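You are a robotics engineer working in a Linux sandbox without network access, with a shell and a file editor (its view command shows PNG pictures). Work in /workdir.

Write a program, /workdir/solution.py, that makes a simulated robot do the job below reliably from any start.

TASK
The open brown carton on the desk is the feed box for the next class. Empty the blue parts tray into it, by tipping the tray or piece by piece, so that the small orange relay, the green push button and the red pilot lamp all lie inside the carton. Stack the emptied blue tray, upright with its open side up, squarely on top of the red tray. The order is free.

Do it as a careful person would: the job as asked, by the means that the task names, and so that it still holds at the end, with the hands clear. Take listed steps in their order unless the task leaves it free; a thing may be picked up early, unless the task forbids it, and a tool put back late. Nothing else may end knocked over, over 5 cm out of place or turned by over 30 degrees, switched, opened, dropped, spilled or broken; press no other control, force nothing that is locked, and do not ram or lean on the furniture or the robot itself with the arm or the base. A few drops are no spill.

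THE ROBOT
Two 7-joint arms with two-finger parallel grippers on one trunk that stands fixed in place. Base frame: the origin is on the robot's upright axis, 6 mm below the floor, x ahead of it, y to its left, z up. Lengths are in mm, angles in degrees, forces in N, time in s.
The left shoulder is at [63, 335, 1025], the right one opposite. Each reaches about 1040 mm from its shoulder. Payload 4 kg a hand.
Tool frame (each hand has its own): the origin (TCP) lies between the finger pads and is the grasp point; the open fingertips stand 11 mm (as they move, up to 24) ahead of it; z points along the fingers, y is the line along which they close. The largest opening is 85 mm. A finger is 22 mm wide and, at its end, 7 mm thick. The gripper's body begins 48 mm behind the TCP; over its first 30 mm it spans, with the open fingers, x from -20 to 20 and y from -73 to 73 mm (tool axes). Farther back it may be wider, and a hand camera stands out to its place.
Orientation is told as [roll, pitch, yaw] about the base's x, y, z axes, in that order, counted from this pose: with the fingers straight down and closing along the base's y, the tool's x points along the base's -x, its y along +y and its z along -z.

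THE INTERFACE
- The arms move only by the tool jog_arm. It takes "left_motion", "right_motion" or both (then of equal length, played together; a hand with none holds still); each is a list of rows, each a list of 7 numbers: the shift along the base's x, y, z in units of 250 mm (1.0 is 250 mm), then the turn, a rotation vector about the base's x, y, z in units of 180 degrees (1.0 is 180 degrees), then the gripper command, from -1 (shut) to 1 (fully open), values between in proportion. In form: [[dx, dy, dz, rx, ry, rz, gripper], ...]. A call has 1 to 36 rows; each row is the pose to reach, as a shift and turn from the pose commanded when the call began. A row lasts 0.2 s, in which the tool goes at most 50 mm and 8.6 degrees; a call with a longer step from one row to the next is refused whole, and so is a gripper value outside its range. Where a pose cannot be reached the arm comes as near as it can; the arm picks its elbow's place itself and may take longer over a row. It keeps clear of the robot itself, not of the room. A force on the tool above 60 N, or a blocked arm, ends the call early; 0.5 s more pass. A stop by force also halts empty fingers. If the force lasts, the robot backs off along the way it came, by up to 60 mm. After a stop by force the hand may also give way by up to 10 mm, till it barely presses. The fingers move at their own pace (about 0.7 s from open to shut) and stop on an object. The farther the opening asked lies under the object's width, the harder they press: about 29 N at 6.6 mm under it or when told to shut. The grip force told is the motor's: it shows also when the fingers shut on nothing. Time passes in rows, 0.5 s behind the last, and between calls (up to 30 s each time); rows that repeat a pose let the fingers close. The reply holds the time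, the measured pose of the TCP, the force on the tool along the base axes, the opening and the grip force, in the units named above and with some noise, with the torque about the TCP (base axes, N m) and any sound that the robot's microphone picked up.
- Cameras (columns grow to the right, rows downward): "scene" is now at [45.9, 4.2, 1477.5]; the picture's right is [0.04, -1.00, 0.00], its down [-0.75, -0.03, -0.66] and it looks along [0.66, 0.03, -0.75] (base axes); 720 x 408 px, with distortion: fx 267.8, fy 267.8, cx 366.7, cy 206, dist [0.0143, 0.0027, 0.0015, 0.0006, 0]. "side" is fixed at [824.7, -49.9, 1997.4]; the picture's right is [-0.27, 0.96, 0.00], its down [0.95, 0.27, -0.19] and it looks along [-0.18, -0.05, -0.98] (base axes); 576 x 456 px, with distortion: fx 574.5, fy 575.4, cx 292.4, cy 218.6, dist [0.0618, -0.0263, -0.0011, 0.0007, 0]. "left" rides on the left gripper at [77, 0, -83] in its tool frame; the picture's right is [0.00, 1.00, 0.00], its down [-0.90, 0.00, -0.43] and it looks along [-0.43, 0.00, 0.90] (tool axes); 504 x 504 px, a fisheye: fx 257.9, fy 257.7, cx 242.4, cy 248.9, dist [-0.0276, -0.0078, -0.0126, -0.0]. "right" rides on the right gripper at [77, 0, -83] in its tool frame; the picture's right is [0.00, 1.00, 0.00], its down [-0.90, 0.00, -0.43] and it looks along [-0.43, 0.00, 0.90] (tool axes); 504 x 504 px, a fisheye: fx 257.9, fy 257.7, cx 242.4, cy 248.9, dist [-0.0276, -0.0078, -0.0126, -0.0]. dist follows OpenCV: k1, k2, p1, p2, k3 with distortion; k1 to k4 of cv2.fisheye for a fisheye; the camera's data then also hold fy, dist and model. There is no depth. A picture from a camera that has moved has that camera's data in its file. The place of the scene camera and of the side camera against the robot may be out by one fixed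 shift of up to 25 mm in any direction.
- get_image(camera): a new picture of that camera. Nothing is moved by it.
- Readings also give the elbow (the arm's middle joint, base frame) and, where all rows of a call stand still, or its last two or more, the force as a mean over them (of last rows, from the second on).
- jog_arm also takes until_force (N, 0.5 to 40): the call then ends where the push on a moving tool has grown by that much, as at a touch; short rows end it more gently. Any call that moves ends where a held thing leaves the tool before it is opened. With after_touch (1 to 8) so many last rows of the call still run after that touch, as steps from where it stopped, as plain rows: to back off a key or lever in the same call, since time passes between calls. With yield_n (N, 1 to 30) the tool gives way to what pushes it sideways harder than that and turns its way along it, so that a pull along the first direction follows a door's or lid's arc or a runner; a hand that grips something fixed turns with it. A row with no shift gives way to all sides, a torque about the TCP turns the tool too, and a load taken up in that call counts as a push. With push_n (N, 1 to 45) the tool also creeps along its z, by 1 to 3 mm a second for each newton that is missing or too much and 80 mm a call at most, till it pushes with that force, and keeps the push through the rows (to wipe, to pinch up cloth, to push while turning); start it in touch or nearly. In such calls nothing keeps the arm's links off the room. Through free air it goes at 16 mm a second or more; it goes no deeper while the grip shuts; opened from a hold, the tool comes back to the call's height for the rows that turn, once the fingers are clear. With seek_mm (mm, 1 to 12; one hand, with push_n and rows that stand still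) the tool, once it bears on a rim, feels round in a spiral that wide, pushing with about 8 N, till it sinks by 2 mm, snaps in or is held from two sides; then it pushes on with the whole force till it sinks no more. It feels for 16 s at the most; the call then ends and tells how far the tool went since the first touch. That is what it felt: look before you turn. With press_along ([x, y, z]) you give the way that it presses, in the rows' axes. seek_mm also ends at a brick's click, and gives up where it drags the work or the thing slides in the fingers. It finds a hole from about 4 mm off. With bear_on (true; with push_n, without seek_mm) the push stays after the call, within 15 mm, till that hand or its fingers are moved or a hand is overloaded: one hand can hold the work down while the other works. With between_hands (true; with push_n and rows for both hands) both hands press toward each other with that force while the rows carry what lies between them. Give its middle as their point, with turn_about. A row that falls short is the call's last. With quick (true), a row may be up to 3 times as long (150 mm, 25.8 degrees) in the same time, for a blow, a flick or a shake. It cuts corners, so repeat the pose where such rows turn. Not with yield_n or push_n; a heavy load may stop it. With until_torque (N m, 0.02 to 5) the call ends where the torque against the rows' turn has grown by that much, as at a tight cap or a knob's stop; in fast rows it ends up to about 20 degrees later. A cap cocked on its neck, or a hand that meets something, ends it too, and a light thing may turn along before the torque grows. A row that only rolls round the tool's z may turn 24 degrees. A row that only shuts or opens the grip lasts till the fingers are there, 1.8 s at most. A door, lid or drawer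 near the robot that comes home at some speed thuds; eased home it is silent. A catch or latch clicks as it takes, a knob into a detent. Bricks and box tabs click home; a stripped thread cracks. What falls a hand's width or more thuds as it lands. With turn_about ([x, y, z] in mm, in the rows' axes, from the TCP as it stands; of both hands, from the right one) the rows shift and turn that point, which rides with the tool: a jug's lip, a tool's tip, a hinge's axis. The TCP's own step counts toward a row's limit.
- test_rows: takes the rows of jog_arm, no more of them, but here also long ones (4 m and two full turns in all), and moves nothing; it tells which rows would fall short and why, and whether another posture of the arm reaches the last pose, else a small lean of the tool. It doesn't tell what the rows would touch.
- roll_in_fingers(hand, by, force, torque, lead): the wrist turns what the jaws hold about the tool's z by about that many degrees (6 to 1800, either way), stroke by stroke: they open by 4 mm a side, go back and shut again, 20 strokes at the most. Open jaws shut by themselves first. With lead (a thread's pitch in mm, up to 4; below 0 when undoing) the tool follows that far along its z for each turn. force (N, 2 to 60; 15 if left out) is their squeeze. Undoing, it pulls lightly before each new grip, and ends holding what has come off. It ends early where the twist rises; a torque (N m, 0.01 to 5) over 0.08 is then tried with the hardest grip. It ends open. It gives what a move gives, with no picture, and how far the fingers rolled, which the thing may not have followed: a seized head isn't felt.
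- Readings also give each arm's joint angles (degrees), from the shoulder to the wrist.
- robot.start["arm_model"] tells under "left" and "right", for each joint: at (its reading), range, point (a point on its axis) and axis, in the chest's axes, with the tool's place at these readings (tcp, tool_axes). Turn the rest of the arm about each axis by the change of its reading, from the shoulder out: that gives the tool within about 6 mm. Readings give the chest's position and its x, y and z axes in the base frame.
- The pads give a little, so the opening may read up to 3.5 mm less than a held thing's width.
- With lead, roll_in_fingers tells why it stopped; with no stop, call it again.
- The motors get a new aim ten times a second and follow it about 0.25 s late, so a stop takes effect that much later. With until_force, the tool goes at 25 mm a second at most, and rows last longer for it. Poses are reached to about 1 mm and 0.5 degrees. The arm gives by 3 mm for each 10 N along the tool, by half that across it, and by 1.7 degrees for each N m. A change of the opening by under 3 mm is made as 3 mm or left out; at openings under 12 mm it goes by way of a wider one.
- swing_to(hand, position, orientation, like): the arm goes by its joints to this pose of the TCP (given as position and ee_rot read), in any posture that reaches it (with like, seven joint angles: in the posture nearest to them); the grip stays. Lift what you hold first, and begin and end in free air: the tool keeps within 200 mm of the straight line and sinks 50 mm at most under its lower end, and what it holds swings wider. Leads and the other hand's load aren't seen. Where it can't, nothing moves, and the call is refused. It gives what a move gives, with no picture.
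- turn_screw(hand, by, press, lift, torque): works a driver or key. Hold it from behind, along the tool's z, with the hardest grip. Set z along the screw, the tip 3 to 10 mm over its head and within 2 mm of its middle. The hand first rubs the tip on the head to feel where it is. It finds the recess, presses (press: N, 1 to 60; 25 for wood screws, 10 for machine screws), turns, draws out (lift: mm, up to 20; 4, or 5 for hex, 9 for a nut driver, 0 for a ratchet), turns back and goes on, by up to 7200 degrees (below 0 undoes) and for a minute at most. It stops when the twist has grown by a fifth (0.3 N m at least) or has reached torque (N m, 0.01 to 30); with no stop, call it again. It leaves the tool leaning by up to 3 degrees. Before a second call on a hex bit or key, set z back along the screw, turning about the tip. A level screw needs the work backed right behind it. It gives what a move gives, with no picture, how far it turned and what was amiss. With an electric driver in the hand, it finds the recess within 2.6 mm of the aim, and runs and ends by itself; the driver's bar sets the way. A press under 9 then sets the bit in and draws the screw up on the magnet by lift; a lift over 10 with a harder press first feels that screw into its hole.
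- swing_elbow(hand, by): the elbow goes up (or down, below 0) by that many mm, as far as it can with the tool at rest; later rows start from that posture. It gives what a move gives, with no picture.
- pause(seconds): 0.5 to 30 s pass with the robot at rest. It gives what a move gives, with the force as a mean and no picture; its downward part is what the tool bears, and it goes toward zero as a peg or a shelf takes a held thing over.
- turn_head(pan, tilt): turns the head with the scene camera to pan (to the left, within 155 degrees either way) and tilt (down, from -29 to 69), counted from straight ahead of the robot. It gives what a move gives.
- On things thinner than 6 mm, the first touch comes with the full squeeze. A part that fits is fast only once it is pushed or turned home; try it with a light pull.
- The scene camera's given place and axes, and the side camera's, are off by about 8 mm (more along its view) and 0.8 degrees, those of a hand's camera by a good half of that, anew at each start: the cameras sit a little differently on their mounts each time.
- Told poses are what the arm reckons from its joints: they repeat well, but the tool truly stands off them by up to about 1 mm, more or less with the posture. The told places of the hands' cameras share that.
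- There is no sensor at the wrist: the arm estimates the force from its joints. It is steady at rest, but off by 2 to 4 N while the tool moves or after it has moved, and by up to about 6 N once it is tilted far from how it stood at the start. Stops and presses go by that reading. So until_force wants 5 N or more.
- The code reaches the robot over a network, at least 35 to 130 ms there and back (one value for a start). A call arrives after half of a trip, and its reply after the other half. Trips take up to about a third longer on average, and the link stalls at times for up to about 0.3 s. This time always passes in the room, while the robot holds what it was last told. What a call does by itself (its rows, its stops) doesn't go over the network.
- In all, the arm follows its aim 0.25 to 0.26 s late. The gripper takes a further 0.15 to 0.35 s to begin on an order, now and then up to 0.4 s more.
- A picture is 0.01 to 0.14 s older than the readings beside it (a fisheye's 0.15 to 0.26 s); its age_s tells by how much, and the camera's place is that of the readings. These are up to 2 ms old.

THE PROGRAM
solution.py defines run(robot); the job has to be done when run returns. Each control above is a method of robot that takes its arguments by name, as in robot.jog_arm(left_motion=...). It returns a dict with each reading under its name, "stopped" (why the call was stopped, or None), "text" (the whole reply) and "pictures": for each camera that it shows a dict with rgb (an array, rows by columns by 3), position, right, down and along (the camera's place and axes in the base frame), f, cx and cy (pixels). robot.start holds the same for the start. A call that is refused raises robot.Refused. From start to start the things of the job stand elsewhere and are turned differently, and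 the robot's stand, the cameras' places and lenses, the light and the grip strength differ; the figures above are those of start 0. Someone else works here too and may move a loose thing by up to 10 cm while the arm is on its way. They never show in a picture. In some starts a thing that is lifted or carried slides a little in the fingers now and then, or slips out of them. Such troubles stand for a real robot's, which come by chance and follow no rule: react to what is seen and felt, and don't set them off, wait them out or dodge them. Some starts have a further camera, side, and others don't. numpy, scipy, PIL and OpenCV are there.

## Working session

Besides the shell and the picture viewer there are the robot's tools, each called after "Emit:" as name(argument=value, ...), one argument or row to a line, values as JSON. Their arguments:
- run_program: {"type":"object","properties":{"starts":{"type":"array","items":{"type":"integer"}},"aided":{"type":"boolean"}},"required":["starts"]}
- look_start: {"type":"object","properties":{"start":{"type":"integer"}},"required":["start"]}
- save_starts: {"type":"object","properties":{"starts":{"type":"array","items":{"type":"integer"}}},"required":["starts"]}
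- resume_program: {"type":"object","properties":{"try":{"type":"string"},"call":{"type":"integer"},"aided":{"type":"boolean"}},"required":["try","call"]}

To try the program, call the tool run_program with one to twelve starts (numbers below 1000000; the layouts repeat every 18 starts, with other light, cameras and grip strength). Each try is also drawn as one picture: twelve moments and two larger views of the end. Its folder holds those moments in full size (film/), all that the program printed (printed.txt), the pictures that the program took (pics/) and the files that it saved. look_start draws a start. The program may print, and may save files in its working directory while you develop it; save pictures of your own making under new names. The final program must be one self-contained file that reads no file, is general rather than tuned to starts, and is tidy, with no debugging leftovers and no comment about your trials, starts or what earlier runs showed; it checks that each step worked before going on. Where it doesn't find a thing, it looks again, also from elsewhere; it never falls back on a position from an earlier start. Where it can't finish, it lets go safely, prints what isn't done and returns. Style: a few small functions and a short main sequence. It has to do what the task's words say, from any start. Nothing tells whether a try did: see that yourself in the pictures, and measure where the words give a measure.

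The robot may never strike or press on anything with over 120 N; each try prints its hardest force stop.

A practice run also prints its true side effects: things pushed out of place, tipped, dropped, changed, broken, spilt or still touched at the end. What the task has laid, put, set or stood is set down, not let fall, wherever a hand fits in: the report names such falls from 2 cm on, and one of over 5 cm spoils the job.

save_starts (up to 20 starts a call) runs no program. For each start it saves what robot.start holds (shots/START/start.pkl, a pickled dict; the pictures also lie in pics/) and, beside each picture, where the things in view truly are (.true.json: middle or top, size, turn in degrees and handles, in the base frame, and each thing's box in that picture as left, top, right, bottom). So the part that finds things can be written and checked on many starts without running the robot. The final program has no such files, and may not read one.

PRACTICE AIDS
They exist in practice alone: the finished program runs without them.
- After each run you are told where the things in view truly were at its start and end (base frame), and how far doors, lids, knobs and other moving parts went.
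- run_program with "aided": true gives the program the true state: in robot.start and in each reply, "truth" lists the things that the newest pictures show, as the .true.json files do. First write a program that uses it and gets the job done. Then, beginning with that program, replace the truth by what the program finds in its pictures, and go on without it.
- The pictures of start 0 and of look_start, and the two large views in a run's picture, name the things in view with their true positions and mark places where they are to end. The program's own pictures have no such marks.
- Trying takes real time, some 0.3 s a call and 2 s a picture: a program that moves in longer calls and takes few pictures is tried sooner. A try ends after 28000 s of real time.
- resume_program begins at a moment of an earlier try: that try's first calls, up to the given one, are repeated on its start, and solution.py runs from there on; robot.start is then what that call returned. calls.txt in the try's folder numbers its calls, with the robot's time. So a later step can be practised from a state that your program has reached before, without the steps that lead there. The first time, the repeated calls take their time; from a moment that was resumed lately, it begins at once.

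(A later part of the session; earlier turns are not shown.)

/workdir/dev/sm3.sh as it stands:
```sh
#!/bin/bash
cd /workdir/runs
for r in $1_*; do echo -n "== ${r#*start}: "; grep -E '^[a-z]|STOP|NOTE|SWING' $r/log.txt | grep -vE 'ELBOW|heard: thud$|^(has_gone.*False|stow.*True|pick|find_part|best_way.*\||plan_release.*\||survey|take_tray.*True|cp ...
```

Emit:
run_program(
  starts=[112,113,114,115,116,117,126,140,143,146,200,201],
)

```text
start 112: the program ran to its end; ended at 336 s after 182 calls; force stops 0; side effects: none; picture: runs/019_start112/film.png
truly, at the start (base frame, mm): relay middle [754.0, 149.0, 830.0], turned -6.0 degrees; open carton middle [752.0, -64.0, 913.0], turned 0.0 degrees; spare button middle [763.0, 237.0, 840.0], turned -6.0 degrees; pilot lamp middle [771.0, 306.0, 842.0], turned -6.0 degrees; parts tray middle [763.0, 237.0, 850.0], turned 84.0 degrees; parts tray middle [669.0, -465.0, 850.0], turned 84.0 degrees
truly, at the end (base frame, mm): relay middle [820.0, -50.0, 830.0], turned -154.0 degrees; open carton middle [752.0, -64.0, 913.0], turned 0.0 degrees; spare button middle [754.0, -59.0, 837.0], turned 84.0 degrees; pilot lamp middle [844.0, -35.0, 842.0], turned -177.0 degrees; parts tray middle [669.0, -464.0, 920.0], turned 85.0 degrees; parts tray middle [669.0, -465.0, 850.0], turned 84.0 degrees; second clamp meter jaw trigger middle [763.0, 494.0, 832.0], turned to -0.0 degrees (shut 0.0, open 28.0); clamp meter second range knob middle [817.0, 512.0, 859.0], turned to 0.0 degrees (shut 0.0, open 150.0)
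truly, parts that move: second clamp meter jaw trigger turns from 0 (shut) to 28 (open) degrees: -0 at the start, -0 to -0 on the way, -0 at the end; clamp meter second range knob turns from 0 (shut) to 150 (open) degrees: 0 at the start, 0 to 0 on the way, 0 at the end; second power console voltage knob turns from 0 (shut) to 228 (open) degrees: -0 at the start, -0 to -0 on the way, -0 at the end; second logic module first input switch turns from -7 (shut) to 7 (open) degrees: -7 at the start, -7 to -7 on the way, -7 at the end; second logic module second input switch turns from -7 (shut) to 7 (open) degrees: -7 at the start, -7 to -7 on the way, -7 at the end; second logic module gate knob turns from 0 (shut) to 100 (open) degrees: -0 at the start, -0 to -0 on the way, -0 at the end; second signal generator power switch turns from -7 (shut) to 7 (open) degrees: -7 at the start, -7 to -7 on the way, -7 at the end; second power console start button slides from 0 (shut) to 3 (open) mm: -0 at the start, -0 to -0 on the way, -0 at the end
Done: the three parts are in the carton and the blue tray is stacked on the red one

start 113: the program ran to its end; ended at 326 s after 174 calls; force stops 0; side effects: none; picture: runs/019_start113/film.png
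truly, at the start (base frame, mm): relay middle [768.0, 141.0, 815.0], turned -1.0 degrees; open carton middle [666.0, -37.0, 898.0], turned 96.0 degrees; spare button middle [770.0, 229.0, 825.0], turned -1.0 degrees; pilot lamp middle [772.0, 299.0, 828.0], turned -1.0 degrees; parts tray middle [770.0, 229.0, 835.0], turned 89.0 degrees; parts tray middle [666.0, -426.0, 835.0], turned 72.0 degrees
truly, at the end (base frame, mm): relay middle [659.0, -6.0, 815.0], turned -92.0 degrees; open carton middle [666.0, -37.0, 898.0], turned 96.0 degrees; spare button middle [654.0, -97.0, 819.0], turned 20.0 degrees; pilot lamp middle [658.0, 35.0, 818.0], turned -172.0 degrees; parts tray middle [668.0, -423.0, 905.0], turned 72.0 degrees; parts tray middle [666.0, -426.0, 835.0], turned 72.0 degrees; second clamp meter jaw trigger middle [748.0, 485.0, 817.0], turned to -0.0 degrees (shut 0.0, open 28.0); clamp meter second range knob middle [800.0, 508.0, 845.0], turned to 0.0 degrees (shut 0.0, open 150.0)
truly, parts that move: second clamp meter jaw trigger turns from 0 (shut) to 28 (open) degrees: -0 at the start, -0 to -0 on the way, -0 at the end; clamp meter second range knob turns from 0 (shut) to 150 (open) degrees: 0 at the start, 0 to 0 on the way, 0 at the end; second power console voltage knob turns from 0 (shut) to 228 (open) degrees: -0 at the start, -0 to -0 on the way, -0 at the end; second logic module second input switch turns from -7 (shut) to 7 (open) degrees: -7 at the start, -7 to -7 on the way, -7 at the end; second logic module gate knob turns from 0 (shut) to 100 (open) degrees: -0 at the start, -0 to -0 on the way, -0 at the end; second logic module first input switch turns from -7 (shut) to 7 (open) degrees: -7 at the start, -7 to -7 on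 the way, -7 at the end; second signal generator power switch turns from -7 (shut) to 7 (open) degrees: -7 at the start, -7 to -7 on the way, -7 at the end; second power console start button slides from 0 (shut) to 3 (open) mm: -0 at the start, -0 to -0 on the way, -0 at the end
Done: the three parts are in the carton and the blue tray is stacked on the red one

start 114: the program ran to its end; ended at 297 s after 154 calls; force stops 0; side effects: none; picture: runs/019_start114/film.png
truly, at the start (base frame, mm): relay middle [620.0, 239.0, 830.0], turned 6.0 degrees; open carton middle [620.0, -25.0, 913.0], turned 6.0 degrees; spare button middle [611.0, 327.0, 840.0], turned 6.0 degrees; pilot lamp middle [604.0, 397.0, 843.0], turned 6.0 degrees; parts tray middle [611.0, 327.0, 850.0], turned 96.0 degrees; parts tray middle [680.0, -325.0, 850.0], turned 129.0 degrees
truly, at the end (base frame, mm): relay middle [613.0, 11.0, 830.0], turned 1.0 degrees; open carton middle [620.0, -25.0, 913.0], turned 6.0 degrees; spare button middle [669.0, -24.0, 837.0], turned 135.0 degrees; pilot lamp middle [685.0, 21.0, 843.0], turned -117.0 degrees; parts tray middle [679.0, -326.0, 920.0], turned 128.0 degrees; parts tray middle [680.0, -325.0, 850.0], turned 129.0 degrees; clamp meter second range knob middle [607.0, 608.0, 860.0], turned to 0.0 degrees (shut 0.0, open 150.0); second clamp meter jaw trigger middle [558.0, 579.0, 832.0], turned to -0.0 degrees (shut 0.0, open 28.0); clamp meter middle [605.0, 608.0, 832.0], turned 96.0 degrees; second signal generator waveform knob middle [884.0, 629.0, 1236.0], turned to -0.0 degrees (shut 0.0, open 100.0); second power console emergency stop button middle [823.0, 645.0, 896.0], slid to 0.0 (shut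 0.0, open 8.0); second signal generator power switch middle [898.0, 535.0, 1236.0], turned to -7.0 degrees (shut -7.0, open 7.0); second power console stop button middle [855.0, 583.0, 896.0], slid to -0.0 (shut 0.0, open 3.0); second power console start button middle [861.0, 525.0, 896.0], slid to -0.0 (shut 0.0, open 3.0)
truly, parts that move: clamp meter second range knob turns from 0 (shut) to 150 (open) degrees: 0 at the start, 0 to 0 on the way, 0 at the end; second clamp meter jaw trigger turns from 0 (shut) to 28 (open) degrees: -0 at the start, -0 to -0 on the way, -0 at the end; second signal generator waveform knob turns from 0 (shut) to 100 (open) degrees: -0 at the start, -0 to -0 on the way, -0 at the end; second power console emergency stop button slides from 0 (shut) to 8 (open) mm: 0 at the start, 0 to 0 on the way, 0 at the end; second signal generator power switch turns from -7 (shut) to 7 (open) degrees: -7 at the start, -7 to -7 on the way, -7 at the end; second power console stop button slides from 0 (shut) to 3 (open) mm: -0 at the start, -0 to -0 on the way, -0 at the end; second power console start button slides from 0 (shut) to 3 (open) mm: -0 at the start, -0 to -0 on the way, -0 at the end; second power console voltage knob turns from 0 (shut) to 228 (open) degrees: -0 at the start, -0 to -0 on the way, -0 at the end
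Done: the three parts are in the carton and the blue tray is stacked on the red one

start 115: the program ran to its end; ended at 291 s after 150 calls; force stops 0; side effects: none; picture: runs/019_start115/film.png
truly, at the start (base frame, mm): relay middle [644.0, 224.0, 817.0], turned 4.0 degrees; open carton middle [707.0, -33.0, 900.0], turned 14.0 degrees; spare button middle [638.0, 312.0, 827.0], turned 4.0 degrees; pilot lamp middle [633.0, 382.0, 830.0], turned 4.0 degrees; parts tray middle [638.0, 312.0, 837.0], turned 94.0 degrees; parts tray middle [730.0, -375.0, 837.0], turned 129.0 degrees
truly, at the end (base frame, mm): relay middle [678.0, -41.0, 817.0], turned -167.0 degrees; open carton middle [707.0, -31.0, 900.0], turned 14.0 degrees; spare button middle [691.0, 18.0, 821.0], turned -35.0 degrees; pilot lamp middle [632.0, -75.0, 820.0], turned -24.0 degrees; parts tray middle [729.0, -375.0, 907.0], turned 129.0 degrees; parts tray middle [730.0, -375.0, 837.0], turned 129.0 degrees; clamp meter second range knob middle [642.0, 593.0, 847.0], turned to 0.0 degrees (shut 0.0, open 150.0); second clamp meter jaw trigger middle [593.0, 566.0, 819.0], turned to -0.0 degrees (shut 0.0, open 28.0); clamp meter middle [640.0, 593.0, 819.0], turned 94.0 degrees
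truly, parts that move: clamp meter second range knob turns from 0 (shut) to 150 (open) degrees: 0 at the start, 0 to 0 on the way, 0 at the end; second clamp meter jaw trigger turns from 0 (shut) to 28 (open) degrees: -0 at the start, -0 to -0 on the way, -0 at the end; second power console voltage knob turns from 0 (shut) to 228 (open) degrees: -0 at the start, -0 to -0 on the way, -0 at the end; second desk left drawer slides from 0 (shut) to 320 (open) mm: 0 at the start, 0 to 0 on the way, 0 at the end; second logic module gate knob turns from 0 (shut) to 100 (open) degrees: -0 at the start, -0 to -0 on the way, -0 at the end; second logic module second input switch turns from -7 (shut) to 7 (open) degrees: -7 at the start, -7 to -7 on the way, -7 at the end; second logic module first input switch turns from -7 (shut) to 7 (open) degrees: -7 at the start, -7 to -7 on the way, -7 at the end; second resistance box hundreds knob turns from 0 (shut) to 270 (open) degrees: 270 at the start, 270 to 270 on the way, 270 at the end
Done: the three parts are in the carton and the blue tray is stacked on the red one

start 116: the program ran to its end; ended at 336 s after 182 calls; force stops 0; side effects: none; picture: runs/019_start116/film.png
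truly, at the start (base frame, mm): relay middle [719.0, 159.0, 831.0], turned 4.0 degrees; open carton middle [730.0, -54.0, 914.0], turned 6.0 degrees; spare button middle [712.0, 247.0, 841.0], turned 4.0 degrees; pilot lamp middle [707.0, 317.0, 844.0], turned 4.0 degrees; parts tray middle [712.0, 247.0, 851.0], turned 94.0 degrees; parts tray middle [693.0, -304.0, 851.0], turned 97.0 degrees
truly, at the end (base frame, mm): relay middle [760.0, -9.0, 831.0], turned -107.0 degrees; open carton middle [731.0, -54.0, 914.0], turned 6.0 degrees; spare button middle [811.0, -39.0, 841.0], turned 61.0 degrees; pilot lamp middle [782.0, -102.0, 834.0], turned 72.0 degrees; parts tray middle [691.0, -301.0, 921.0], turned 96.0 degrees; parts tray middle [693.0, -304.0, 851.0], turned 97.0 degrees; second clamp meter jaw trigger middle [667.0, 500.0, 833.0], turned to -0.0 degrees (shut 0.0, open 28.0); clamp meter second range knob middle [716.0, 528.0, 861.0], turned to 0.0 degrees (shut 0.0, open 150.0); clamp meter middle [714.0, 528.0, 833.0], turned 94.0 degrees
truly, parts that move: second clamp meter jaw trigger turns from 0 (shut) to 28 (open) degrees: -0 at the start, -0 to -0 on the way, -0 at the end; clamp meter second range knob turns from 0 (shut) to 150 (open) degrees: 0 at the start, 0 to 0 on the way, 0 at the end; second power console voltage knob turns from 0 (shut) to 228 (open) degrees: -0 at the start, -0 to -0 on the way, -0 at the end; second logic module gate knob turns from 0 (shut) to 100 (open) degrees: -0 at the start, -0 to -0 on the way, -0 at the end; second logic module second input switch turns from -7 (shut) to 7 (open) degrees: -7 at the start, -7 to -7 on the way, -7 at the end; second logic module first input switch turns from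 -7 (shut) to 7 (open) degrees: -7 at the start, -7 to -7 on the way, -7 at the end; second resistance box hundreds knob turns from 0 (shut) to 270 (open) degrees: 270 at the start, 270 to 270 on the way, 270 at the end; second desk left drawer slides from 0 (shut) to 320 (open) mm: 0 at the start, 0 to 0 on the way, 0 at the end
Done: the three parts are in the carton and the blue tray is stacked on the red one

start 117: the program ran to its end; ended at 1198 s after 672 calls; force stops 0; side effects: none; picture: runs/019_start117/film.png
truly, at the start (base frame, mm): relay middle [745.0, 195.0, 823.0], turned -4.0 degrees; open carton middle [691.0, -33.0, 906.0], turned -96.0 degrees; spare button middle [751.0, 283.0, 833.0], turned -4.0 degrees; pilot lamp middle [756.0, 353.0, 835.0], turned -4.0 degrees; parts tray middle [751.0, 283.0, 843.0], turned 86.0 degrees; parts tray middle [705.0, -425.0, 843.0], turned -109.0 degrees
truly, at the end (base frame, mm): relay middle [756.0, -13.0, 823.0], turned -90.0 degrees; open carton middle [708.0, -36.0, 906.0], turned -98.0 degrees; spare button middle [716.0, -7.0, 830.0], turned 84.0 degrees; pilot lamp middle [661.0, 0.0, 825.0], turned 86.0 degrees; parts tray middle [707.0, -423.0, 913.0], turned 71.0 degrees; parts tray middle [705.0, -425.0, 843.0], turned -109.0 degrees; second clamp meter jaw trigger middle [740.0, 540.0, 825.0], turned to -0.0 degrees (shut 0.0, open 28.0); clamp meter second range knob middle [793.0, 561.0, 852.0], turned to 0.0 degrees (shut 0.0, open 150.0)
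truly, parts that move: second clamp meter jaw trigger turns from 0 (shut) to 28 (open) degrees: -0 at the start, -0 to -0 on the way, -0 at the end; clamp meter second range knob turns from 0 (shut) to 150 (open) degrees: 0 at the start, 0 to 0 on the way, 0 at the end; second power console voltage knob turns from 0 (shut) to 228 (open) degrees: -0 at the start, -0 to -0 on the way, -0 at the end; second logic module first input switch turns from -7 (shut) to 7 (open) degrees: -7 at the start, -7 to -7 on the way, -7 at the end; second logic module second input switch turns from -7 (shut) to 7 (open) degrees: -7 at the start, -7 to -7 on the way, -7 at the end; second power console start button slides from 0 (shut) to 3 (open) mm: -0 at the start, -0 to -0 on the way, -0 at the end; second signal generator power switch turns from -7 (shut) to 7 (open) degrees: -7 at the start, -7 to -7 on the way, -7 at the end; second logic module gate knob turns from 0 (shut) to 100 (open) degrees: -0 at the start, -0 to -0 on the way, -0 at the end
Done: the three parts are in the carton and the blue tray is stacked on the red one

start 126: the program ran to its end; ended at 306 s after 154 calls; force stops 0; side effects: none; picture: runs/019_start126/film.png
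truly, at the start (base frame, mm): relay middle [744.0, 101.0, 823.0], turned -6.0 degrees; open carton middle [704.0, -119.0, 906.0], turned 92.0 degrees; spare button middle [752.0, 189.0, 833.0], turned -6.0 degrees; pilot lamp middle [759.0, 258.0, 836.0], turned -6.0 degrees; parts tray middle [752.0, 189.0, 843.0], turned 84.0 degrees; parts tray middle [707.0, -448.0, 843.0], turned -178.0 degrees
truly, at the end (base frame, mm): relay middle [712.0, -151.0, 823.0], turned 173.0 degrees; open carton middle [704.0, -119.0, 906.0], turned 92.0 degrees; spare button middle [749.0, -136.0, 830.0], turned -30.0 degrees; pilot lamp middle [659.0, -107.0, 836.0], turned 133.0 degrees; parts tray middle [707.0, -448.0, 913.0], turned 2.0 degrees; parts tray middle [707.0, -448.0, 843.0], turned -178.0 degrees; second clamp meter jaw trigger middle [750.0, 446.0, 825.0], turned to -0.0 degrees (shut 0.0, open 28.0); clamp meter second range knob middle [803.0, 465.0, 853.0], turned to 0.0 degrees (shut 0.0, open 150.0)
truly, parts that move: second clamp meter jaw trigger turns from 0 (shut) to 28 (open) degrees: -0 at the start, -0 to -0 on the way, -0 at the end; clamp meter second range knob turns from 0 (shut) to 150 (open) degrees: 0 at the start, 0 to 0 on the way, 0 at the end; second logic module first input switch turns from -7 (shut) to 7 (open) degrees: -7 at the start, -7 to -7 on the way, -7 at the end; second power console voltage knob turns from 0 (shut) to 228 (open) degrees: -0 at the start, -0 to -0 on the way, -0 at the end; second logic module second input switch turns from -7 (shut) to 7 (open) degrees: -7 at the start, -7 to -7 on the way, -7 at the end; second signal generator power switch turns from -7 (shut) to 7 (open) degrees: -7 at the start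, -7 to -7 on the way, -7 at the end; second logic module gate knob turns from 0 (shut) to 100 (open) degrees: -0 at the start, -0 to -0 on the way, -0 at the end; second power console start button slides from 0 (shut) to 3 (open) mm: -0 at the start, -0 to -0 on the way, -0 at the end
Done: the three parts are in the carton and the blue tray is stacked on the red one

start 140: the program ran to its end; ended at 306 s after 152 calls; force stops 0; side effects: none; picture: runs/019_start140/film.png
truly, at the start (base frame, mm): relay middle [701.0, 33.0, 826.0], turned -3.0 degrees; open carton middle [638.0, -198.0, 909.0], turned 84.0 degrees; spare button middle [706.0, 121.0, 836.0], turned -3.0 degrees; pilot lamp middle [711.0, 191.0, 838.0], turned -3.0 degrees; parts tray middle [706.0, 121.0, 846.0], turned 87.0 degrees; parts tray middle [639.0, -462.0, 846.0], turned -180.0 degrees
truly, at the end (base frame, mm): relay middle [623.0, -200.0, 826.0], turned -84.0 degrees; open carton middle [638.0, -198.0, 909.0], turned 84.0 degrees; spare button middle [625.0, -143.0, 836.0], turned 13.0 degrees; pilot lamp middle [573.0, -221.0, 829.0], turned 64.0 degrees; parts tray middle [640.0, -462.0, 916.0], turned 0.0 degrees; parts tray middle [639.0, -462.0, 846.0], turned -180.0 degrees; second clamp meter jaw trigger middle [694.0, 378.0, 828.0], turned to -0.0 degrees (shut 0.0, open 28.0); clamp meter second range knob middle [747.0, 399.0, 855.0], turned to 0.0 degrees (shut 0.0, open 150.0); clamp meter middle [745.0, 399.0, 828.0], turned 87.0 degrees
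truly, parts that move: second clamp meter jaw trigger turns from 0 (shut) to 28 (open) degrees: -0 at the start, -0 to -0 on the way, -0 at the end; clamp meter second range knob turns from 0 (shut) to 150 (open) degrees: 0 at the start, 0 to 0 on the way, 0 at the end; second power console voltage knob turns from 0 (shut) to 228 (open) degrees: -0 at the start, -0 to -0 on the way, -0 at the end; second logic module gate knob turns from 0 (shut) to 100 (open) degrees: -0 at the start, -0 to -0 on the way, -0 at the end; second logic module second input switch turns from -7 (shut) to 7 (open) degrees: -7 at the start, -7 to -7 on the way, -7 at the end; second logic module first input switch turns from -7 (shut) to 7 (open) degrees: -7 at the start, -7 to -7 on the way, -7 at the end; second resistance box hundreds knob turns from 0 (shut) to 270 (open) degrees: 270 at the start, 270 to 270 on the way, 270 at the end; second desk left drawer slides from 0 (shut) to 320 (open) mm: 0 at the start, 0 to 0 on the way, 0 at the end
Done: the three parts are in the carton and the blue tray is stacked on the red one

start 143: the program ran to its end; ended at 326 s after 171 calls; force stops 0; side effects: none; picture: runs/019_start143/film.png
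truly, at the start (base frame, mm): relay middle [765.0, 229.0, 828.0], turned 0.0 degrees; open carton middle [701.0, -86.0, 912.0], turned 105.0 degrees; spare button middle [764.0, 317.0, 839.0], turned 0.0 degrees; pilot lamp middle [763.0, 387.0, 841.0], turned 0.0 degrees; parts tray middle [764.0, 317.0, 849.0], turned 90.0 degrees; parts tray middle [791.0, -341.0, 849.0], turned 168.0 degrees
truly, at the end (base frame, mm): relay middle [663.0, -173.0, 831.0], turned 116.0 degrees; open carton middle [701.0, -86.0, 912.0], turned 105.0 degrees; spare button middle [709.0, -126.0, 833.0], turned 44.0 degrees; pilot lamp middle [665.0, -75.0, 841.0], turned -18.0 degrees; parts tray middle [791.0, -340.0, 919.0], turned -12.0 degrees; parts tray middle [791.0, -341.0, 849.0], turned 168.0 degrees; second clamp meter jaw trigger middle [734.0, 572.0, 831.0], turned to -0.0 degrees (shut 0.0, open 28.0); clamp meter second range knob middle [786.0, 597.0, 858.0], turned to 0.0 degrees (shut 0.0, open 150.0); clamp meter middle [784.0, 597.0, 831.0], turned 90.0 degrees
truly, parts that move: second clamp meter jaw trigger turns from 0 (shut) to 28 (open) degrees: -0 at the start, -0 to -0 on the way, -0 at the end; clamp meter second range knob turns from 0 (shut) to 150 (open) degrees: 0 at the start, 0 to 0 on the way, 0 at the end; second power console voltage knob turns from 0 (shut) to 228 (open) degrees: -0 at the start, -0 to -0 on the way, -0 at the end; second logic module second input switch turns from -7 (shut) to 7 (open) degrees: -7 at the start, -7 to -7 on the way, -7 at the end; second logic module gate knob turns from 0 (shut) to 100 (open) degrees: -0 at the start, -0 to -0 on the way, -0 at the end; second logic module first input switch turns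 from -7 (shut) to 7 (open) degrees: -7 at the start, -7 to -7 on the way, -7 at the end; second power console start button slides from 0 (shut) to 3 (open) mm: -0 at the start, -0 to -0 on the way, -0 at the end; second signal generator power switch turns from -7 (shut) to 7 (open) degrees: -7 at the start, -7 to -7 on the way, -7 at the end
Done: the three parts are in the carton and the blue tray is stacked on the red one

start 146: the program ran to its end; ended at 2718 s after 1504 calls; force stops 0; side effects: none; picture: runs/019_start146/film.png
truly, at the start (base frame, mm): relay middle [656.0, 266.0, 824.0], turned 5.0 degrees; open carton middle [695.0, 40.0, 907.0], turned -110.0 degrees; spare button middle [648.0, 354.0, 835.0], turned 5.0 degrees; pilot lamp middle [642.0, 424.0, 837.0], turned 5.0 degrees; parts tray middle [648.0, 354.0, 845.0], turned 95.0 degrees; parts tray middle [714.0, -318.0, 845.0], turned -22.0 degrees
truly, at the end (base frame, mm): relay middle [662.0, 300.0, 824.0], turned 4.0 degrees; open carton middle [694.0, 32.0, 907.0], turned -110.0 degrees; spare button middle [845.0, 70.0, 828.0], turned -69.0 degrees; pilot lamp middle [624.0, 387.0, 827.0], turned -20.0 degrees; parts tray middle [649.0, 355.0, 845.0], turned 95.0 degrees; parts tray middle [714.0, -318.0, 845.0], turned -22.0 degrees; second clamp meter jaw trigger middle [598.0, 606.0, 827.0], turned to -0.0 degrees (shut 0.0, open 28.0); clamp meter second range knob middle [647.0, 635.0, 854.0], turned to 0.0 degrees (shut 0.0, open 150.0); clamp meter middle [645.0, 635.0, 827.0], turned 95.0 degrees; second signal generator waveform knob middle [888.0, 585.0, 1230.0], turned to -0.0 degrees (shut 0.0, open 100.0); second power console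 emergency stop button middle [827.0, 602.0, 890.0], slid to 0.0 (shut 0.0, open 8.0); second signal generator power switch middle [901.0, 491.0, 1230.0], turned to -7.0 degrees (shut -7.0, open 7.0); second power console stop button middle [858.0, 539.0, 890.0], slid to -0.0 (shut 0.0, open 3.0)
truly, parts that move: second clamp meter jaw trigger turns from 0 (shut) to 28 (open) degrees: -0 at the start, -0 to -0 on the way, -0 at the end; clamp meter second range knob turns from 0 (shut) to 150 (open) degrees: 0 at the start, 0 to 0 on the way, 0 at the end; second signal generator waveform knob turns from 0 (shut) to 100 (open) degrees: -0 at the start, -0 to -0 on the way, -0 at the end; second power console emergency stop button slides from 0 (shut) to 8 (open) mm: 0 at the start, 0 to 0 on the way, 0 at the end; second signal generator power switch turns from -7 (shut) to 7 (open) degrees: -7 at the start, -7 to -7 on the way, -7 at the end; second power console stop button slides from 0 (shut) to 3 (open) mm: -0 at the start, -0 to -0 on the way, -0 at the end; second power console voltage knob turns from 0 (shut) to 228 (open) degrees: -0 at the start, -0 to -0 on the way, -0 at the end; second logic module first input switch turns from -7 (shut) to 7 (open) degrees: -7 at the start, -7 to -7 on the way, -7 at the end
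Stopped: the lamp cannot be got out of the blue tray
Not done: the lamp is not known to be in the carton; the button is not known to be in the carton; the relay is not known to be in the carton; the blue tray is not stacked on the red one

start 200: the program ran to its end; ended at 315 s after 170 calls; force stops 0; side effects: none; picture: runs/019_start200/film.png
truly, at the start (base frame, mm): relay middle [656.0, 266.0, 831.0], turned 5.0 degrees; open carton middle [695.0, 40.0, 914.0], turned -110.0 degrees; spare button middle [648.0, 354.0, 841.0], turned 5.0 degrees; pilot lamp middle [642.0, 424.0, 844.0], turned 5.0 degrees; parts tray middle [648.0, 354.0, 851.0], turned 95.0 degrees; parts tray middle [714.0, -318.0, 851.0], turned -22.0 degrees
truly, at the end (base frame, mm): relay middle [755.0, 52.0, 831.0], turned -111.0 degrees; open carton middle [696.0, 40.0, 914.0], turned -110.0 degrees; spare button middle [678.0, 114.0, 835.0], turned 102.0 degrees; pilot lamp middle [633.0, -24.0, 834.0], turned 7.0 degrees; parts tray middle [712.0, -316.0, 921.0], turned -22.0 degrees; parts tray middle [714.0, -318.0, 851.0], turned -22.0 degrees; second clamp meter jaw trigger middle [598.0, 606.0, 833.0], turned to -0.0 degrees (shut 0.0, open 28.0); clamp meter second range knob middle [647.0, 635.0, 861.0], turned to 0.0 degrees (shut 0.0, open 150.0); clamp meter middle [645.0, 635.0, 833.0], turned 95.0 degrees; second power console emergency stop button middle [827.0, 602.0, 897.0], slid to 0.0 (shut 0.0, open 8.0); second signal generator waveform knob middle [888.0, 585.0, 1237.0], turned to -0.0 degrees (shut 0.0, open 100.0); second signal generator power switch middle [901.0, 491.0, 1237.0], turned to -7.0 degrees (shut -7.0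, open 7.0); second power console stop button middle [858.0, 539.0, 897.0], slid to -0.0 (shut 0.0, open 3.0)
truly, parts that move: second clamp meter jaw trigger turns from 0 (shut) to 28 (open) degrees: -0 at the start, -0 to -0 on the way, -0 at the end; clamp meter second range knob turns from 0 (shut) to 150 (open) degrees: 0 at the start, 0 to 0 on the way, 0 at the end; second power console emergency stop button slides from 0 (shut) to 8 (open) mm: 0 at the start, 0 to 0 on the way, 0 at the end; second signal generator waveform knob turns from 0 (shut) to 100 (open) degrees: -0 at the start, -0 to -0 on the way, -0 at the end; second signal generator power switch turns from -7 (shut) to 7 (open) degrees: -7 at the start, -7 to -7 on the way, -7 at the end; second power console stop button slides from 0 (shut) to 3 (open) mm: -0 at the start, -0 to -0 on the way, -0 at the end; second power console voltage knob turns from 0 (shut) to 228 (open) degrees: -0 at the start, -0 to -0 on the way, -0 at the end; second logic module first input switch turns from -7 (shut) to 7 (open) degrees: -7 at the start, -7 to -7 on the way, -7 at the end
Done: the three parts are in the carton and the blue tray is stacked on the red one

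start 201: the program ran to its end; ended at 293 s after 154 calls; force stops 0; side effects: none; picture: runs/019_start201/film.png
truly, at the start (base frame, mm): relay middle [764.0, -55.0, 833.0], turned -7.0 degrees; open carton middle [761.0, -250.0, 916.0], turned -24.0 degrees; spare button middle [774.0, 32.0, 844.0], turned -7.0 degrees; pilot lamp middle [783.0, 102.0, 846.0], turned -7.0 degrees; parts tray middle [774.0, 32.0, 854.0], turned 83.0 degrees; parts tray middle [676.0, -548.0, 854.0], turned -31.0 degrees
truly, at the end (base frame, mm): relay middle [782.0, -259.0, 841.0], turned 2.0 degrees; open carton middle [761.0, -250.0, 916.0], turned -24.0 degrees; spare button middle [828.0, -220.0, 841.0], turned 73.0 degrees; pilot lamp middle [741.0, -299.0, 836.0], turned -57.0 degrees; parts tray middle [676.0, -545.0, 924.0], turned -31.0 degrees; parts tray middle [676.0, -548.0, 854.0], turned -31.0 degrees
truly, parts that move: second clamp meter jaw trigger turns from 0 (shut) to 28 (open) degrees: -0 at the start, -0 to -0 on the way, -0 at the end; clamp meter second range knob turns from 0 (shut) to 150 (open) degrees: 0 at the start, 0 to 0 on the way, 0 at the end; second power console voltage knob turns from 0 (shut) to 228 (open) degrees: -0 at the start, -0 to -0 on the way, -0 at the end; second logic module gate knob turns from 0 (shut) to 100 (open) degrees: -0 at the start, -0 to -0 on the way, -0 at the end; second logic module second input switch turns from -7 (shut) to 7 (open) degrees: -7 at the start, -7 to -7 on the way, -7 at the end; second resistance box hundreds knob turns from 0 (shut) to 270 (open) degrees: 270 at the start, 270 to 270 on the way, 270 at the end; second logic module first input switch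 turns from -7 (shut) to 7 (open) degrees: -7 at the start, -7 to -7 on the way, -7 at the end; second resistance box tens knob turns from 0 (shut) to 270 (open) degrees: 0 at the start, 0 to 0 on the way, 0 at the end
Done: the three parts are in the carton and the blue tray is stacked on the red one
```

```bash
/workdir/dev/sm3.sh 019
```

```text
== 112:  #61 L pick/withdraw [753, 237, 1015] o 0 SLIP;set_on_red;
== 113: set_on_red;
== 114: set_on_red;
== 115: set_on_red;
== 116: has_gone;set_on_red;
== 117:  #96 L stow/feel [728, -6, 928] o 27 TOUCH; #107 L stow/feel [731, -5, 921] o 26 TOUCH; #118 L stow/feel [732, -6, 921] o 26 TOUCH; #129 L stow/feel [732, -6, 923] o 26 TOUCH;stow left -> False; #160 L stow/feel [733, -7, 921] o 27 TOUCH; #171 L stow/feel [732, -6, 920] o 27 TOUCH; #182 L stow/feel [732, -6, 920] o 27 TOUCH; #193 L stow/feel [732, -6, 921] o 26 TOUCH;stow left -> False; #224 L stow/feel [733, -7, 923] o 26 TOUCH; #235 L stow/feel [733, -7, 922] o 26 TOUCH; #246 L stow/feel [732, -6, 924] o 26 TOUCH; #257 L stow/feel [734, -7, 924] o 26 TOUCH;stow left -> False; #264 L move_part/feel [746, 195, 842] o 26 TOUCH;drag; #306 L stow/feel [736, -8, 923] o 26 TOUCH; #317 L stow/feel [738, -8, 923] o 26 TOUCH; #328 L stow/feel [740, -8, 923] o 26 TOUCH; #339 L stow/feel [744, -10, 924] o 26 TOUCH;stow left -> False; #370 L stow/feel [756, -13, 928] o 26 TOUCH; #381 L stow/feel [757, -12, 928] o 26 TOUCH; #392 L stow/feel [757, -12, 928] o 26 TOUCH; #403 L stow/feel [758, -12, 928] o 26 TOUCH;stow left -> False; #434 L stow/feel [756, -11, 931] o 26 TOUCH; #445 L stow/feel [757, -12, 931] o 26 TOUCH; #456 L stow/feel [755, -12, 933] o 26 TOUCH; #467 L stow/feel [756, -12, 933] o 26 TOUCH;stow left -> False; #474 L move_part/feel [749, 242, 851] o 26 TOUCH;drag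; #516 L stow/feel [758, -12, 925] o 26 TOUCH; #527 L stow/feel [758, -12, 925] o 26 TOUCH; #538 L stow/feel [759, -12, 925] o 26 TOUCH; #549 L stow/feel [757, -12, 932] o 26 TOUCH;stow left -> False; #556 L move_part/feel [749, 240, 849] o 26 TOUCH; #607 L pass_tray_on/carry [764, 411, 974] o 0 SLIP;set_on_red;
== 126: set_on_red;
== 140: set_on_red;
== 143: set_on_red;
== 146:  #45 L move_part/stow [691, 117, 1073] o 28 NOTE left hand out of reach, approached as far as the arm can: row 13 (row 13: joint 1 at its end (1 is at the sho; #49 L move_part/stow [690, 116, 1074] o 28 NOTE left hand out of reach, approached as far as the arm can: row 1 (row 1: joint 1 at its end (1 is at the shoul; #53 L move_part/stow [690, 115, 1074] o 28 NOTE left hand out of reach, approached as far as the arm can: row 1 (row 1: joint 1 at its end (1 is at the shoul; #57 L move_part/stow [690, 114, 1074] o 28 NOTE left hand out of reach, approached as far as the arm can: row 1 (row 1: joint 1 at its end (1 is at the shoul;stow left -> False; #80 L move_part/stow [690, 124, 1073] o 30 NOTE left hand out of reach, approached as far as the arm can: row 10 (row 10: joint 1 at its end (1 is at the sho; #84 L move_part/stow [691, 122, 1074] o 30 NOTE left hand out of reach, approached as far as the arm can: row 1 (row 1: joint 1 at its end (1 is at the shoul; #88 L move_part/stow [691, 120, 1075] o 30 NOTE left hand out of reach, approached as far as the arm can: row 1 (row 1: joint 1 at its end (1 is at the shoul; #92 L move_part/stow [691, 119, 1075] o 30 NOTE left hand out of reach, approached as far as the arm can: row 1 (row 1: joint 1 at its end (1 is at the shoul;stow left -> False; #119 L move_part/stow [684, 136, 1073] o 26 NOTE left hand out of reach, approached as far as the arm can: row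 12 (row 12: joint 1 at its end (1 is at the sh; #123 L move_part/stow [686, 134, 1074] o 26 NOTE left hand out of reach, approached as far as the arm can: row 1 (row 1: joint 1 at its end (1 is at the shou; #127 L move_part/stow [688, 130, 1074] o 26 NOTE left hand out of reach, approached as far as the arm can: row 1 (row 1: joint 1 at its end (1 is at the shou; #131 L move_part/stow [688, 128, 1074] o 26 NOTE left hand out of reach, approached as far as the arm can: row 1 (row 1: joint 1 at its end (1 is at the shou;stow left -> False; #157 L move_part/stow [690, 116, 1073] o 28 NOTE left hand out of reach, approached as far as the arm can: row 13 (row 13: joint 1 at its end (1 is at the sh; #161 L move_part/stow [690, 115, 1074] o 28 NOTE left hand out of reach, approached as far as the arm can: row 1 (row 1: joint 1 at its end (1 is at the shou; #165 L move_part/stow [690, 114, 1074] o 28 NOTE left hand out of reach, approached as far as the arm can: row 1 (row 1: joint 1 at its end (1 is at the shou; #169 L move_part/stow [690, 113, 1074] o 28 NOTE left hand out of reach, approached as far as the arm can: row 1 (row 1: joint 1 at its end (1 is at the shou;stow left -> False;has_gone; #208 L move_part/stow [685, 134, 1073] o 26 NOTE left hand out of reach, approached as far as the arm can: row 12 (row 12: joint 1 at its end (1 is at the sh; #212 L move_part/stow [686, 132, 1073] o 26 NOTE left hand out of reach, approached as far as the arm can: row 1 (row 1: joint 1 at its end (1 is at the shou; #216 L move_part/stow [688, 129, 1074] o 26 NOTE left hand out of reach, approached as far as the arm can: row 1 (row 1: joint 1 at its end (1 is at the shou; #220 L move_part/stow [688, 127, 1074] o 26 NOTE left hand out of reach, approached as far as the arm can: row 1 (row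 1: joint 1 at its end (1 is at the shou;stow left -> False; #247 L move_part/stow [691, 118, 1074] o 28 NOTE left hand out of reach, approached as far as the arm can: row 13 (row 13: joint 1 at its end (1 is at the sh; #251 L move_part/stow [692, 117, 1074] o 28 NOTE left hand out of reach, approached as far as the arm can: row 1 (row 1: joint 1 at its end (1 is at the shou; #255 L move_part/stow [693, 115, 1074] o 28 NOTE left hand out of reach, approached as far as the arm can: row 1 (row 1: joint 1 at its end (1 is at the shou; #259 L move_part/stow [693, 114, 1075] o 28 NOTE left hand out of reach, approached as far as the arm can: row 1 (row 1: joint 1 at its end (1 is at the shou;stow left -> False;has_gone; #302 L move_part/stow [685, 137, 1073] o 26 NOTE left hand out of reach, approached as far as the arm can: row 12 (row 12: joint 1 at its end (1 is at the sh; #306 L move_part/stow [686, 134, 1074] o 26 NOTE left hand out of reach, approached as far as the arm can: row 1 (row 1: joint 1 at its end (1 is at the shou; #310 L move_part/stow [687, 131, 1074] o 26 NOTE left hand out of reach, approached as far as the arm can: row 1 (row 1: joint 1 at its end (1 is at the shou; #314 L move_part/stow [688, 129, 1075] o 26 NOTE left hand out of reach, approached as far as the arm can: row 1 (row 1: joint 1 at its end (1 is at the shou;stow left -> False;drag;drag;drag; #401 L move_part/stow [685, 102, 1074] o 28 NOTE left hand out of reach, approached as far as the arm can: row 15 (row 15: joint 1 at its end (1 is at the sh; #405 L move_part/stow [685, 101, 1074] o 28 NOTE left hand out of reach, approached as far as the arm can: row 1 (row 1: joint 1 at its end (1 is at the shou; #409 L move_part/stow [685, 101, 1074] o 28 NOTE left hand out of reach, approached as far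 as the arm can: row 1 (row 1: joint 1 at its end (1 is at the shou; #413 L move_part/stow [685, 100, 1074] o 28 NOTE left hand out of reach, approached as far as the arm can: row 1 (row 1: joint 1 at its end (1 is at the shou;stow left -> False; #439 L move_part/stow [693, 131, 1073] o 36 NOTE left hand out of reach, approached as far as the arm can: row 6 (row 6: joint 1 at its end (1 is at the shou; #443 L move_part/stow [694, 129, 1074] o 36 NOTE left hand out of reach, approached as far as the arm can: row 1 (row 1: joint 1 at its end (1 is at the shou; #447 L move_part/stow [694, 126, 1074] o 36 NOTE left hand out of reach, approached as far as the arm can: row 1 (row 1: joint 1 at its end (1 is at the shou; #451 L move_part/stow [695, 125, 1074] o 36 NOTE left hand out of reach, approached as far as the arm can: row 1 (row 1: joint 1 at its end (1 is at the shou;stow left -> False; #478 L move_part/stow [664, 127, 1074] o 28 NOTE left hand out of reach, approached as far as the arm can: row 10 (row 10: joint 1 at its end (1 is at the sh; #482 L move_part/stow [667, 124, 1074] o 28 NOTE left hand out of reach, approached as far as the arm can: row 1 (row 1: joint 1 at its end (1 is at the shou; #486 L move_part/stow [669, 123, 1074] o 28 NOTE left hand out of reach, approached as far as the arm can: row 1 (row 1: joint 1 at its end (1 is at the shou; #490 L move_part/stow [671, 120, 1074] o 28 NOTE left hand out of reach, approached as far as the arm can: row 1 (row 1: joint 1 at its end (1 is at the shou;stow left -> False; #517 L move_part/stow [684, 102, 1073] o 28 NOTE left hand out of reach, approached as far as the arm can: row 15 (row 15: joint 1 at its end (1 is at the sh; #521 L move_part/stow [684, 100, 1073] o 28 NOTE left hand out of reach, approached as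 far as the arm can: row 1 (row 1: joint 1 at its end (1 is at the shou; #525 L move_part/stow [684, 100, 1074] o 28 NOTE left hand out of reach, approached as far as the arm can: row 1 (row 1: joint 1 at its end (1 is at the shou; #529 L move_part/stow [684, 100, 1073] o 28 NOTE left hand out of reach, approached as far as the arm can: row 1 (row 1: joint 1 at its end (1 is at the shou;stow left -> False; #555 L move_part/stow [694, 130, 1073] o 36 NOTE left hand out of reach, approached as far as the arm can: row 6 (row 6: joint 1 at its end (1 is at the shou; #559 L move_part/stow [694, 128, 1074] o 36 NOTE left hand out of reach, approached as far as the arm can: row 1 (row 1: joint 1 at its end (1 is at the shou; #563 L move_part/stow [695, 126, 1074] o 36 NOTE left hand out of reach, approached as far as the arm can: row 1 (row 1: joint 1 at its end (1 is at the shou; #567 L move_part/stow [695, 123, 1074] o 36 NOTE left hand out of reach, approached as far as the arm can: row 1 (row 1: joint 1 at its end (1 is at the shou;stow left -> False; #594 L move_part/stow [673, 133, 1072] o 27 NOTE left hand out of reach, approached as far as the arm can: row 9 (row 9: joint 1 at its end (1 is at the shou; #598 L move_part/stow [674, 131, 1074] o 27 NOTE left hand out of reach, approached as far as the arm can: row 1 (row 1: joint 1 at its end (1 is at the shou; #602 L move_part/stow [676, 129, 1075] o 27 NOTE left hand out of reach, approached as far as the arm can: row 1 (row 1: joint 1 at its end (1 is at the shou; #606 L move_part/stow [678, 126, 1074] o 27 NOTE left hand out of reach, approached as far as the arm can: row 1 (row 1: joint 1 at its end (1 is at the shou;stow left -> False; #612 L move_part/feel [632, 296, 847] o 27 TOUCH; #634 L move_part/stow [683, 104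, 1073] o 28 NOTE left hand out of reach, approached as far as the arm can: row 15 (row 15: joint 1 at its end (1 is at the sh; #638 L move_part/stow [684, 103, 1074] o 28 NOTE left hand out of reach, approached as far as the arm can: row 1 (row 1: joint 1 at its end (1 is at the shou; #642 L move_part/stow [684, 102, 1074] o 28 NOTE left hand out of reach, approached as far as the arm can: row 1 (row 1: joint 1 at its end (1 is at the shou; #646 L move_part/stow [684, 102, 1074] o 28 NOTE left hand out of reach, approached as far as the arm can: row 1 (row 1: joint 1 at its end (1 is at the shou;stow left -> False; #672 L move_part/stow [695, 132, 1074] o 36 NOTE left hand out of reach, approached as far as the arm can: row 7 (row 7: joint 1 at its end (1 is at the shou; #676 L move_part/stow [695, 129, 1074] o 36 NOTE left hand out of reach, approached as far as the arm can: row 1 (row 1: joint 1 at its end (1 is at the shou; #680 L move_part/stow [696, 126, 1075] o 36 NOTE left hand out of reach, approached as far as the arm can: row 1 (row 1: joint 1 at its end (1 is at the shou; #684 L move_part/stow [696, 124, 1074] o 36 NOTE left hand out of reach, approached as far as the arm can: row 1 (row 1: joint 1 at its end (1 is at the shou;stow left -> False; #711 L move_part/stow [673, 134, 1073] o 28 NOTE left hand out of reach, approached as far as the arm can: row 9 (row 9: joint 1 at its end (1 is at the shou; #715 L move_part/stow [675, 131, 1073] o 28 NOTE left hand out of reach, approached as far as the arm can: row 1 (row 1: joint 1 at its end (1 is at the shou; #719 L move_part/stow [677, 129, 1074] o 28 NOTE left hand out of reach, approached as far as the arm can: row 1 (row 1: joint 1 at its end (1 is at the shou; #723 L move_part/stow [678, 126, 1074] o 28 NOTE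 left hand out of reach, approached as far as the arm can: row 1 (row 1: joint 1 at its end (1 is at the shou;stow left -> False;drag;drag;drag; #808 L move_part/stow [671, 133, 1073] o 48 NOTE left hand out of reach, approached as far as the arm can: row 8 (row 8: joint 1 at its end (1 is at the shou; #812 L move_part/stow [672, 132, 1074] o 48 NOTE left hand out of reach, approached as far as the arm can: row 1 (row 1: joint 1 at its end (1 is at the shou; #816 L move_part/stow [674, 129, 1074] o 48 NOTE left hand out of reach, approached as far as the arm can: row 1 (row 1: joint 1 at its end (1 is at the shou; #820 L move_part/stow [677, 127, 1074] o 48 NOTE left hand out of reach, approached as far as the arm can: row 1 (row 1: joint 1 at its end (1 is at the shou;stow left -> False; #846 L move_part/stow [694, 131, 1073] o 36 NOTE left hand out of reach, approached as far as the arm can: row 7 (row 7: joint 1 at its end (1 is at the shou; #850 L move_part/stow [693, 129, 1073] o 36 NOTE left hand out of reach, approached as far as the arm can: row 1 (row 1: joint 1 at its end (1 is at the shou; #854 L move_part/stow [694, 127, 1073] o 36 NOTE left hand out of reach, approached as far as the arm can: row 1 (row 1: joint 1 at its end (1 is at the shou; #858 L move_part/stow [693, 125, 1075] o 36 NOTE left hand out of reach, approached as far as the arm can: row 1 (row 1: joint 1 at its end (1 is at the shou;stow left -> False; #885 L move_part/stow [672, 137, 1073] o 28 NOTE left hand out of reach, approached as far as the arm can: row 9 (row 9: joint 1 at its end (1 is at the shou; #889 L move_part/stow [674, 134, 1074] o 28 NOTE left hand out of reach, approached as far as the arm can: row 1 (row 1: joint 1 at its end (1 is at the shou; #893 L move_part/stow [676,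 132, 1074] o 28 NOTE left hand out of reach, approached as far as the arm can: row 1 (row 1: joint 1 at its end (1 is at the shou; #897 L move_part/stow [677, 129, 1074] o 28 NOTE left hand out of reach, approached as far as the arm can: row 1 (row 1: joint 1 at its end (1 is at the shou;stow left -> False; #924 L move_part/stow [669, 136, 1073] o 48 NOTE left hand out of reach, approached as far as the arm can: row 8 (row 8: joint 1 at its end (1 is at the shou; #928 L move_part/stow [670, 134, 1074] o 48 NOTE left hand out of reach, approached as far as the arm can: row 1 (row 1: joint 1 at its end (1 is at the shou; #932 L move_part/stow [671, 132, 1074] o 48 NOTE left hand out of reach, approached as far as the arm can: row 1 (row 1: joint 1 at its end (1 is at the shou; #936 L move_part/stow [672, 130, 1074] o 48 NOTE left hand out of reach, approached as far as the arm can: row 1 (row 1: joint 1 at its end (1 is at the shou;stow left -> False; #962 L move_part/stow [695, 130, 1074] o 36 NOTE left hand out of reach, approached as far as the arm can: row 7 (row 7: joint 1 at its end (1 is at the shou; #966 L move_part/stow [695, 128, 1074] o 36 NOTE left hand out of reach, approached as far as the arm can: row 1 (row 1: joint 1 at its end (1 is at the shou; #970 L move_part/stow [695, 125, 1074] o 36 NOTE left hand out of reach, approached as far as the arm can: row 1 (row 1: joint 1 at its end (1 is at the shou; #974 L move_part/stow [695, 123, 1074] o 36 NOTE left hand out of reach, approached as far as the arm can: row 1 (row 1: joint 1 at its end (1 is at the shou;stow left -> False; #980 L move_part/feel [679, 363, 845] o 36 TOUCH; #1002 L move_part/stow [682, 145, 1073] o 27 NOTE left hand out of reach, approached as far as the arm can: row 8 (row 8: joint 1 at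 its end (1 is at the sho; #1006 L move_part/stow [682, 142, 1074] o 27 NOTE left hand out of reach, approached as far as the arm can: row 1 (row 1: joint 1 at its end (1 is at the sho; #1010 L move_part/stow [683, 138, 1074] o 27 NOTE left hand out of reach, approached as far as the arm can: row 1 (row 1: joint 1 at its end (1 is at the sho; #1014 L move_part/stow [685, 134, 1074] o 27 NOTE left hand out of reach, approached as far as the arm can: row 1 (row 1: joint 1 at its end (1 is at the sho;stow left -> False; #1040 L move_part/stow [668, 136, 1073] o 48 NOTE left hand out of reach, approached as far as the arm can: row 8 (row 8: joint 1 at its end (1 is at the sho; #1044 L move_part/stow [669, 134, 1074] o 48 NOTE left hand out of reach, approached as far as the arm can: row 1 (row 1: joint 1 at its end (1 is at the sho; #1048 L move_part/stow [670, 132, 1074] o 48 NOTE left hand out of reach, approached as far as the arm can: row 1 (row 1: joint 1 at its end (1 is at the sho; #1052 L move_part/stow [671, 130, 1074] o 48 NOTE left hand out of reach, approached as far as the arm can: row 1 (row 1: joint 1 at its end (1 is at the sho;stow left -> False; #1078 L move_part/stow [694, 131, 1074] o 36 NOTE left hand out of reach, approached as far as the arm can: row 7 (row 7: joint 1 at its end (1 is at the sho; #1082 L move_part/stow [695, 129, 1074] o 36 NOTE left hand out of reach, approached as far as the arm can: row 1 (row 1: joint 1 at its end (1 is at the sho; #1086 L move_part/stow [695, 125, 1074] o 36 NOTE left hand out of reach, approached as far as the arm can: row 1 (row 1: joint 1 at its end (1 is at the sho; #1090 L move_part/stow [695, 123, 1074] o 36 NOTE left hand out of reach, approached as far as the arm can: row 1 (row 1: joint 1 at its end (1 is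 at the sho;stow left -> False; #1096 L move_part/feel [680, 365, 847] o 36 TOUCH; #1118 L move_part/stow [681, 146, 1073] o 27 NOTE left hand out of reach, approached as far as the arm can: row 8 (row 8: joint 1 at its end (1 is at the sho; #1122 L move_part/stow [682, 143, 1075] o 27 NOTE left hand out of reach, approached as far as the arm can: row 1 (row 1: joint 1 at its end (1 is at the sho; #1126 L move_part/stow [683, 139, 1074] o 27 NOTE left hand out of reach, approached as far as the arm can: row 1 (row 1: joint 1 at its end (1 is at the sho; #1130 L move_part/stow [685, 136, 1074] o 27 NOTE left hand out of reach, approached as far as the arm can: row 1 (row 1: joint 1 at its end (1 is at the sho;stow left -> False;drag;drag;drag; #1214 L move_part/stow [686, 115, 1073] o 48 NOTE left hand out of reach, approached as far as the arm can: row 8 (row 8: joint 1 at its end (1 is at the sho; #1218 L move_part/stow [686, 115, 1074] o 48 NOTE left hand out of reach, approached as far as the arm can: row 1 (row 1: joint 1 at its end (1 is at the sho; #1222 L move_part/stow [687, 114, 1074] o 48 NOTE left hand out of reach, approached as far as the arm can: row 1 (row 1: joint 1 at its end (1 is at the sho; #1226 L move_part/stow [687, 112, 1073] o 48 NOTE left hand out of reach, approached as far as the arm can: row 1 (row 1: joint 1 at its end (1 is at the sho;stow left -> False; #1252 L move_part/stow [695, 155, 1073] o 0 SLIP;stow left -> False; #1275 L move_part/stow [669, 142, 1073] o 27 NOTE left hand out of reach, approached as far as the arm can: row 9 (row 9: joint 1 at its end (1 is at the sho; #1279 L move_part/stow [671, 138, 1074] o 27 NOTE left hand out of reach, approached as far as the arm can: row 1 (row 1: joint 1 at its end (1 is at the sho; #1283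 L move_part/stow [673, 134, 1074] o 27 NOTE left hand out of reach, approached as far as the arm can: row 1 (row 1: joint 1 at its end (1 is at the sho; #1287 L move_part/stow [675, 131, 1075] o 27 NOTE left hand out of reach, approached as far as the arm can: row 1 (row 1: joint 1 at its end (1 is at the sho;stow left -> False; #1293 L move_part/feel [637, 294, 849] o 26 TOUCH; #1315 L move_part/stow [681, 110, 1074] o 28 NOTE left hand out of reach, approached as far as the arm can: row 14 (row 14: joint 1 at its end (1 is at the s; #1319 L move_part/stow [683, 108, 1074] o 28 NOTE left hand out of reach, approached as far as the arm can: row 1 (row 1: joint 1 at its end (1 is at the sho; #1323 L move_part/stow [682, 107, 1073] o 28 NOTE left hand out of reach, approached as far as the arm can: row 1 (row 1: joint 1 at its end (1 is at the sho; #1327 L move_part/stow [683, 106, 1073] o 28 NOTE left hand out of reach, approached as far as the arm can: row 1 (row 1: joint 1 at its end (1 is at the sho;stow left -> False; #1353 L move_part/stow [668, 139, 1073] o 28 NOTE left hand out of reach, approached as far as the arm can: row 9 (row 9: joint 1 at its end (1 is at the sho; #1357 L move_part/stow [669, 137, 1074] o 28 NOTE left hand out of reach, approached as far as the arm can: row 1 (row 1: joint 1 at its end (1 is at the sho; #1361 L move_part/stow [670, 134, 1073] o 28 NOTE left hand out of reach, approached as far as the arm can: row 1 (row 1: joint 1 at its end (1 is at the sho; #1365 L move_part/stow [672, 133, 1074] o 28 NOTE left hand out of reach, approached as far as the arm can: row 1 (row 1: joint 1 at its end (1 is at the sho;stow left -> False; #1371 L move_part/feel [637, 294, 848] o 26 TOUCH; #1393 L move_part/stow [683, 107, 1074] o 28 NOTE left hand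 out of reach, approached as far as the arm can: row 15 (row 15: joint 1 at its end (1 is at the s; #1397 L move_part/stow [683, 106, 1074] o 28 NOTE left hand out of reach, approached as far as the arm can: row 1 (row 1: joint 1 at its end (1 is at the sho; #1401 L move_part/stow [683, 105, 1074] o 28 NOTE left hand out of reach, approached as far as the arm can: row 1 (row 1: joint 1 at its end (1 is at the sho; #1405 L move_part/stow [683, 103, 1074] o 28 NOTE left hand out of reach, approached as far as the arm can: row 1 (row 1: joint 1 at its end (1 is at the sho;stow left -> False; #1432 L move_part/stow [668, 140, 1072] o 26 NOTE left hand out of reach, approached as far as the arm can: row 9 (row 9: joint 1 at its end (1 is at the sho; #1436 L move_part/stow [669, 138, 1074] o 26 NOTE left hand out of reach, approached as far as the arm can: row 1 (row 1: joint 1 at its end (1 is at the sho; #1440 L move_part/stow [671, 135, 1074] o 26 NOTE left hand out of reach, approached as far as the arm can: row 1 (row 1: joint 1 at its end (1 is at the sho; #1444 L move_part/stow [672, 133, 1074] o 26 NOTE left hand out of reach, approached as far as the arm can: row 1 (row 1: joint 1 at its end (1 is at the sho;stow left -> False; #1450 L move_part/feel [639, 294, 851] o 26 TOUCH;drag;drag;
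== 200: set_on_red;
== 201: set_on_red;
```

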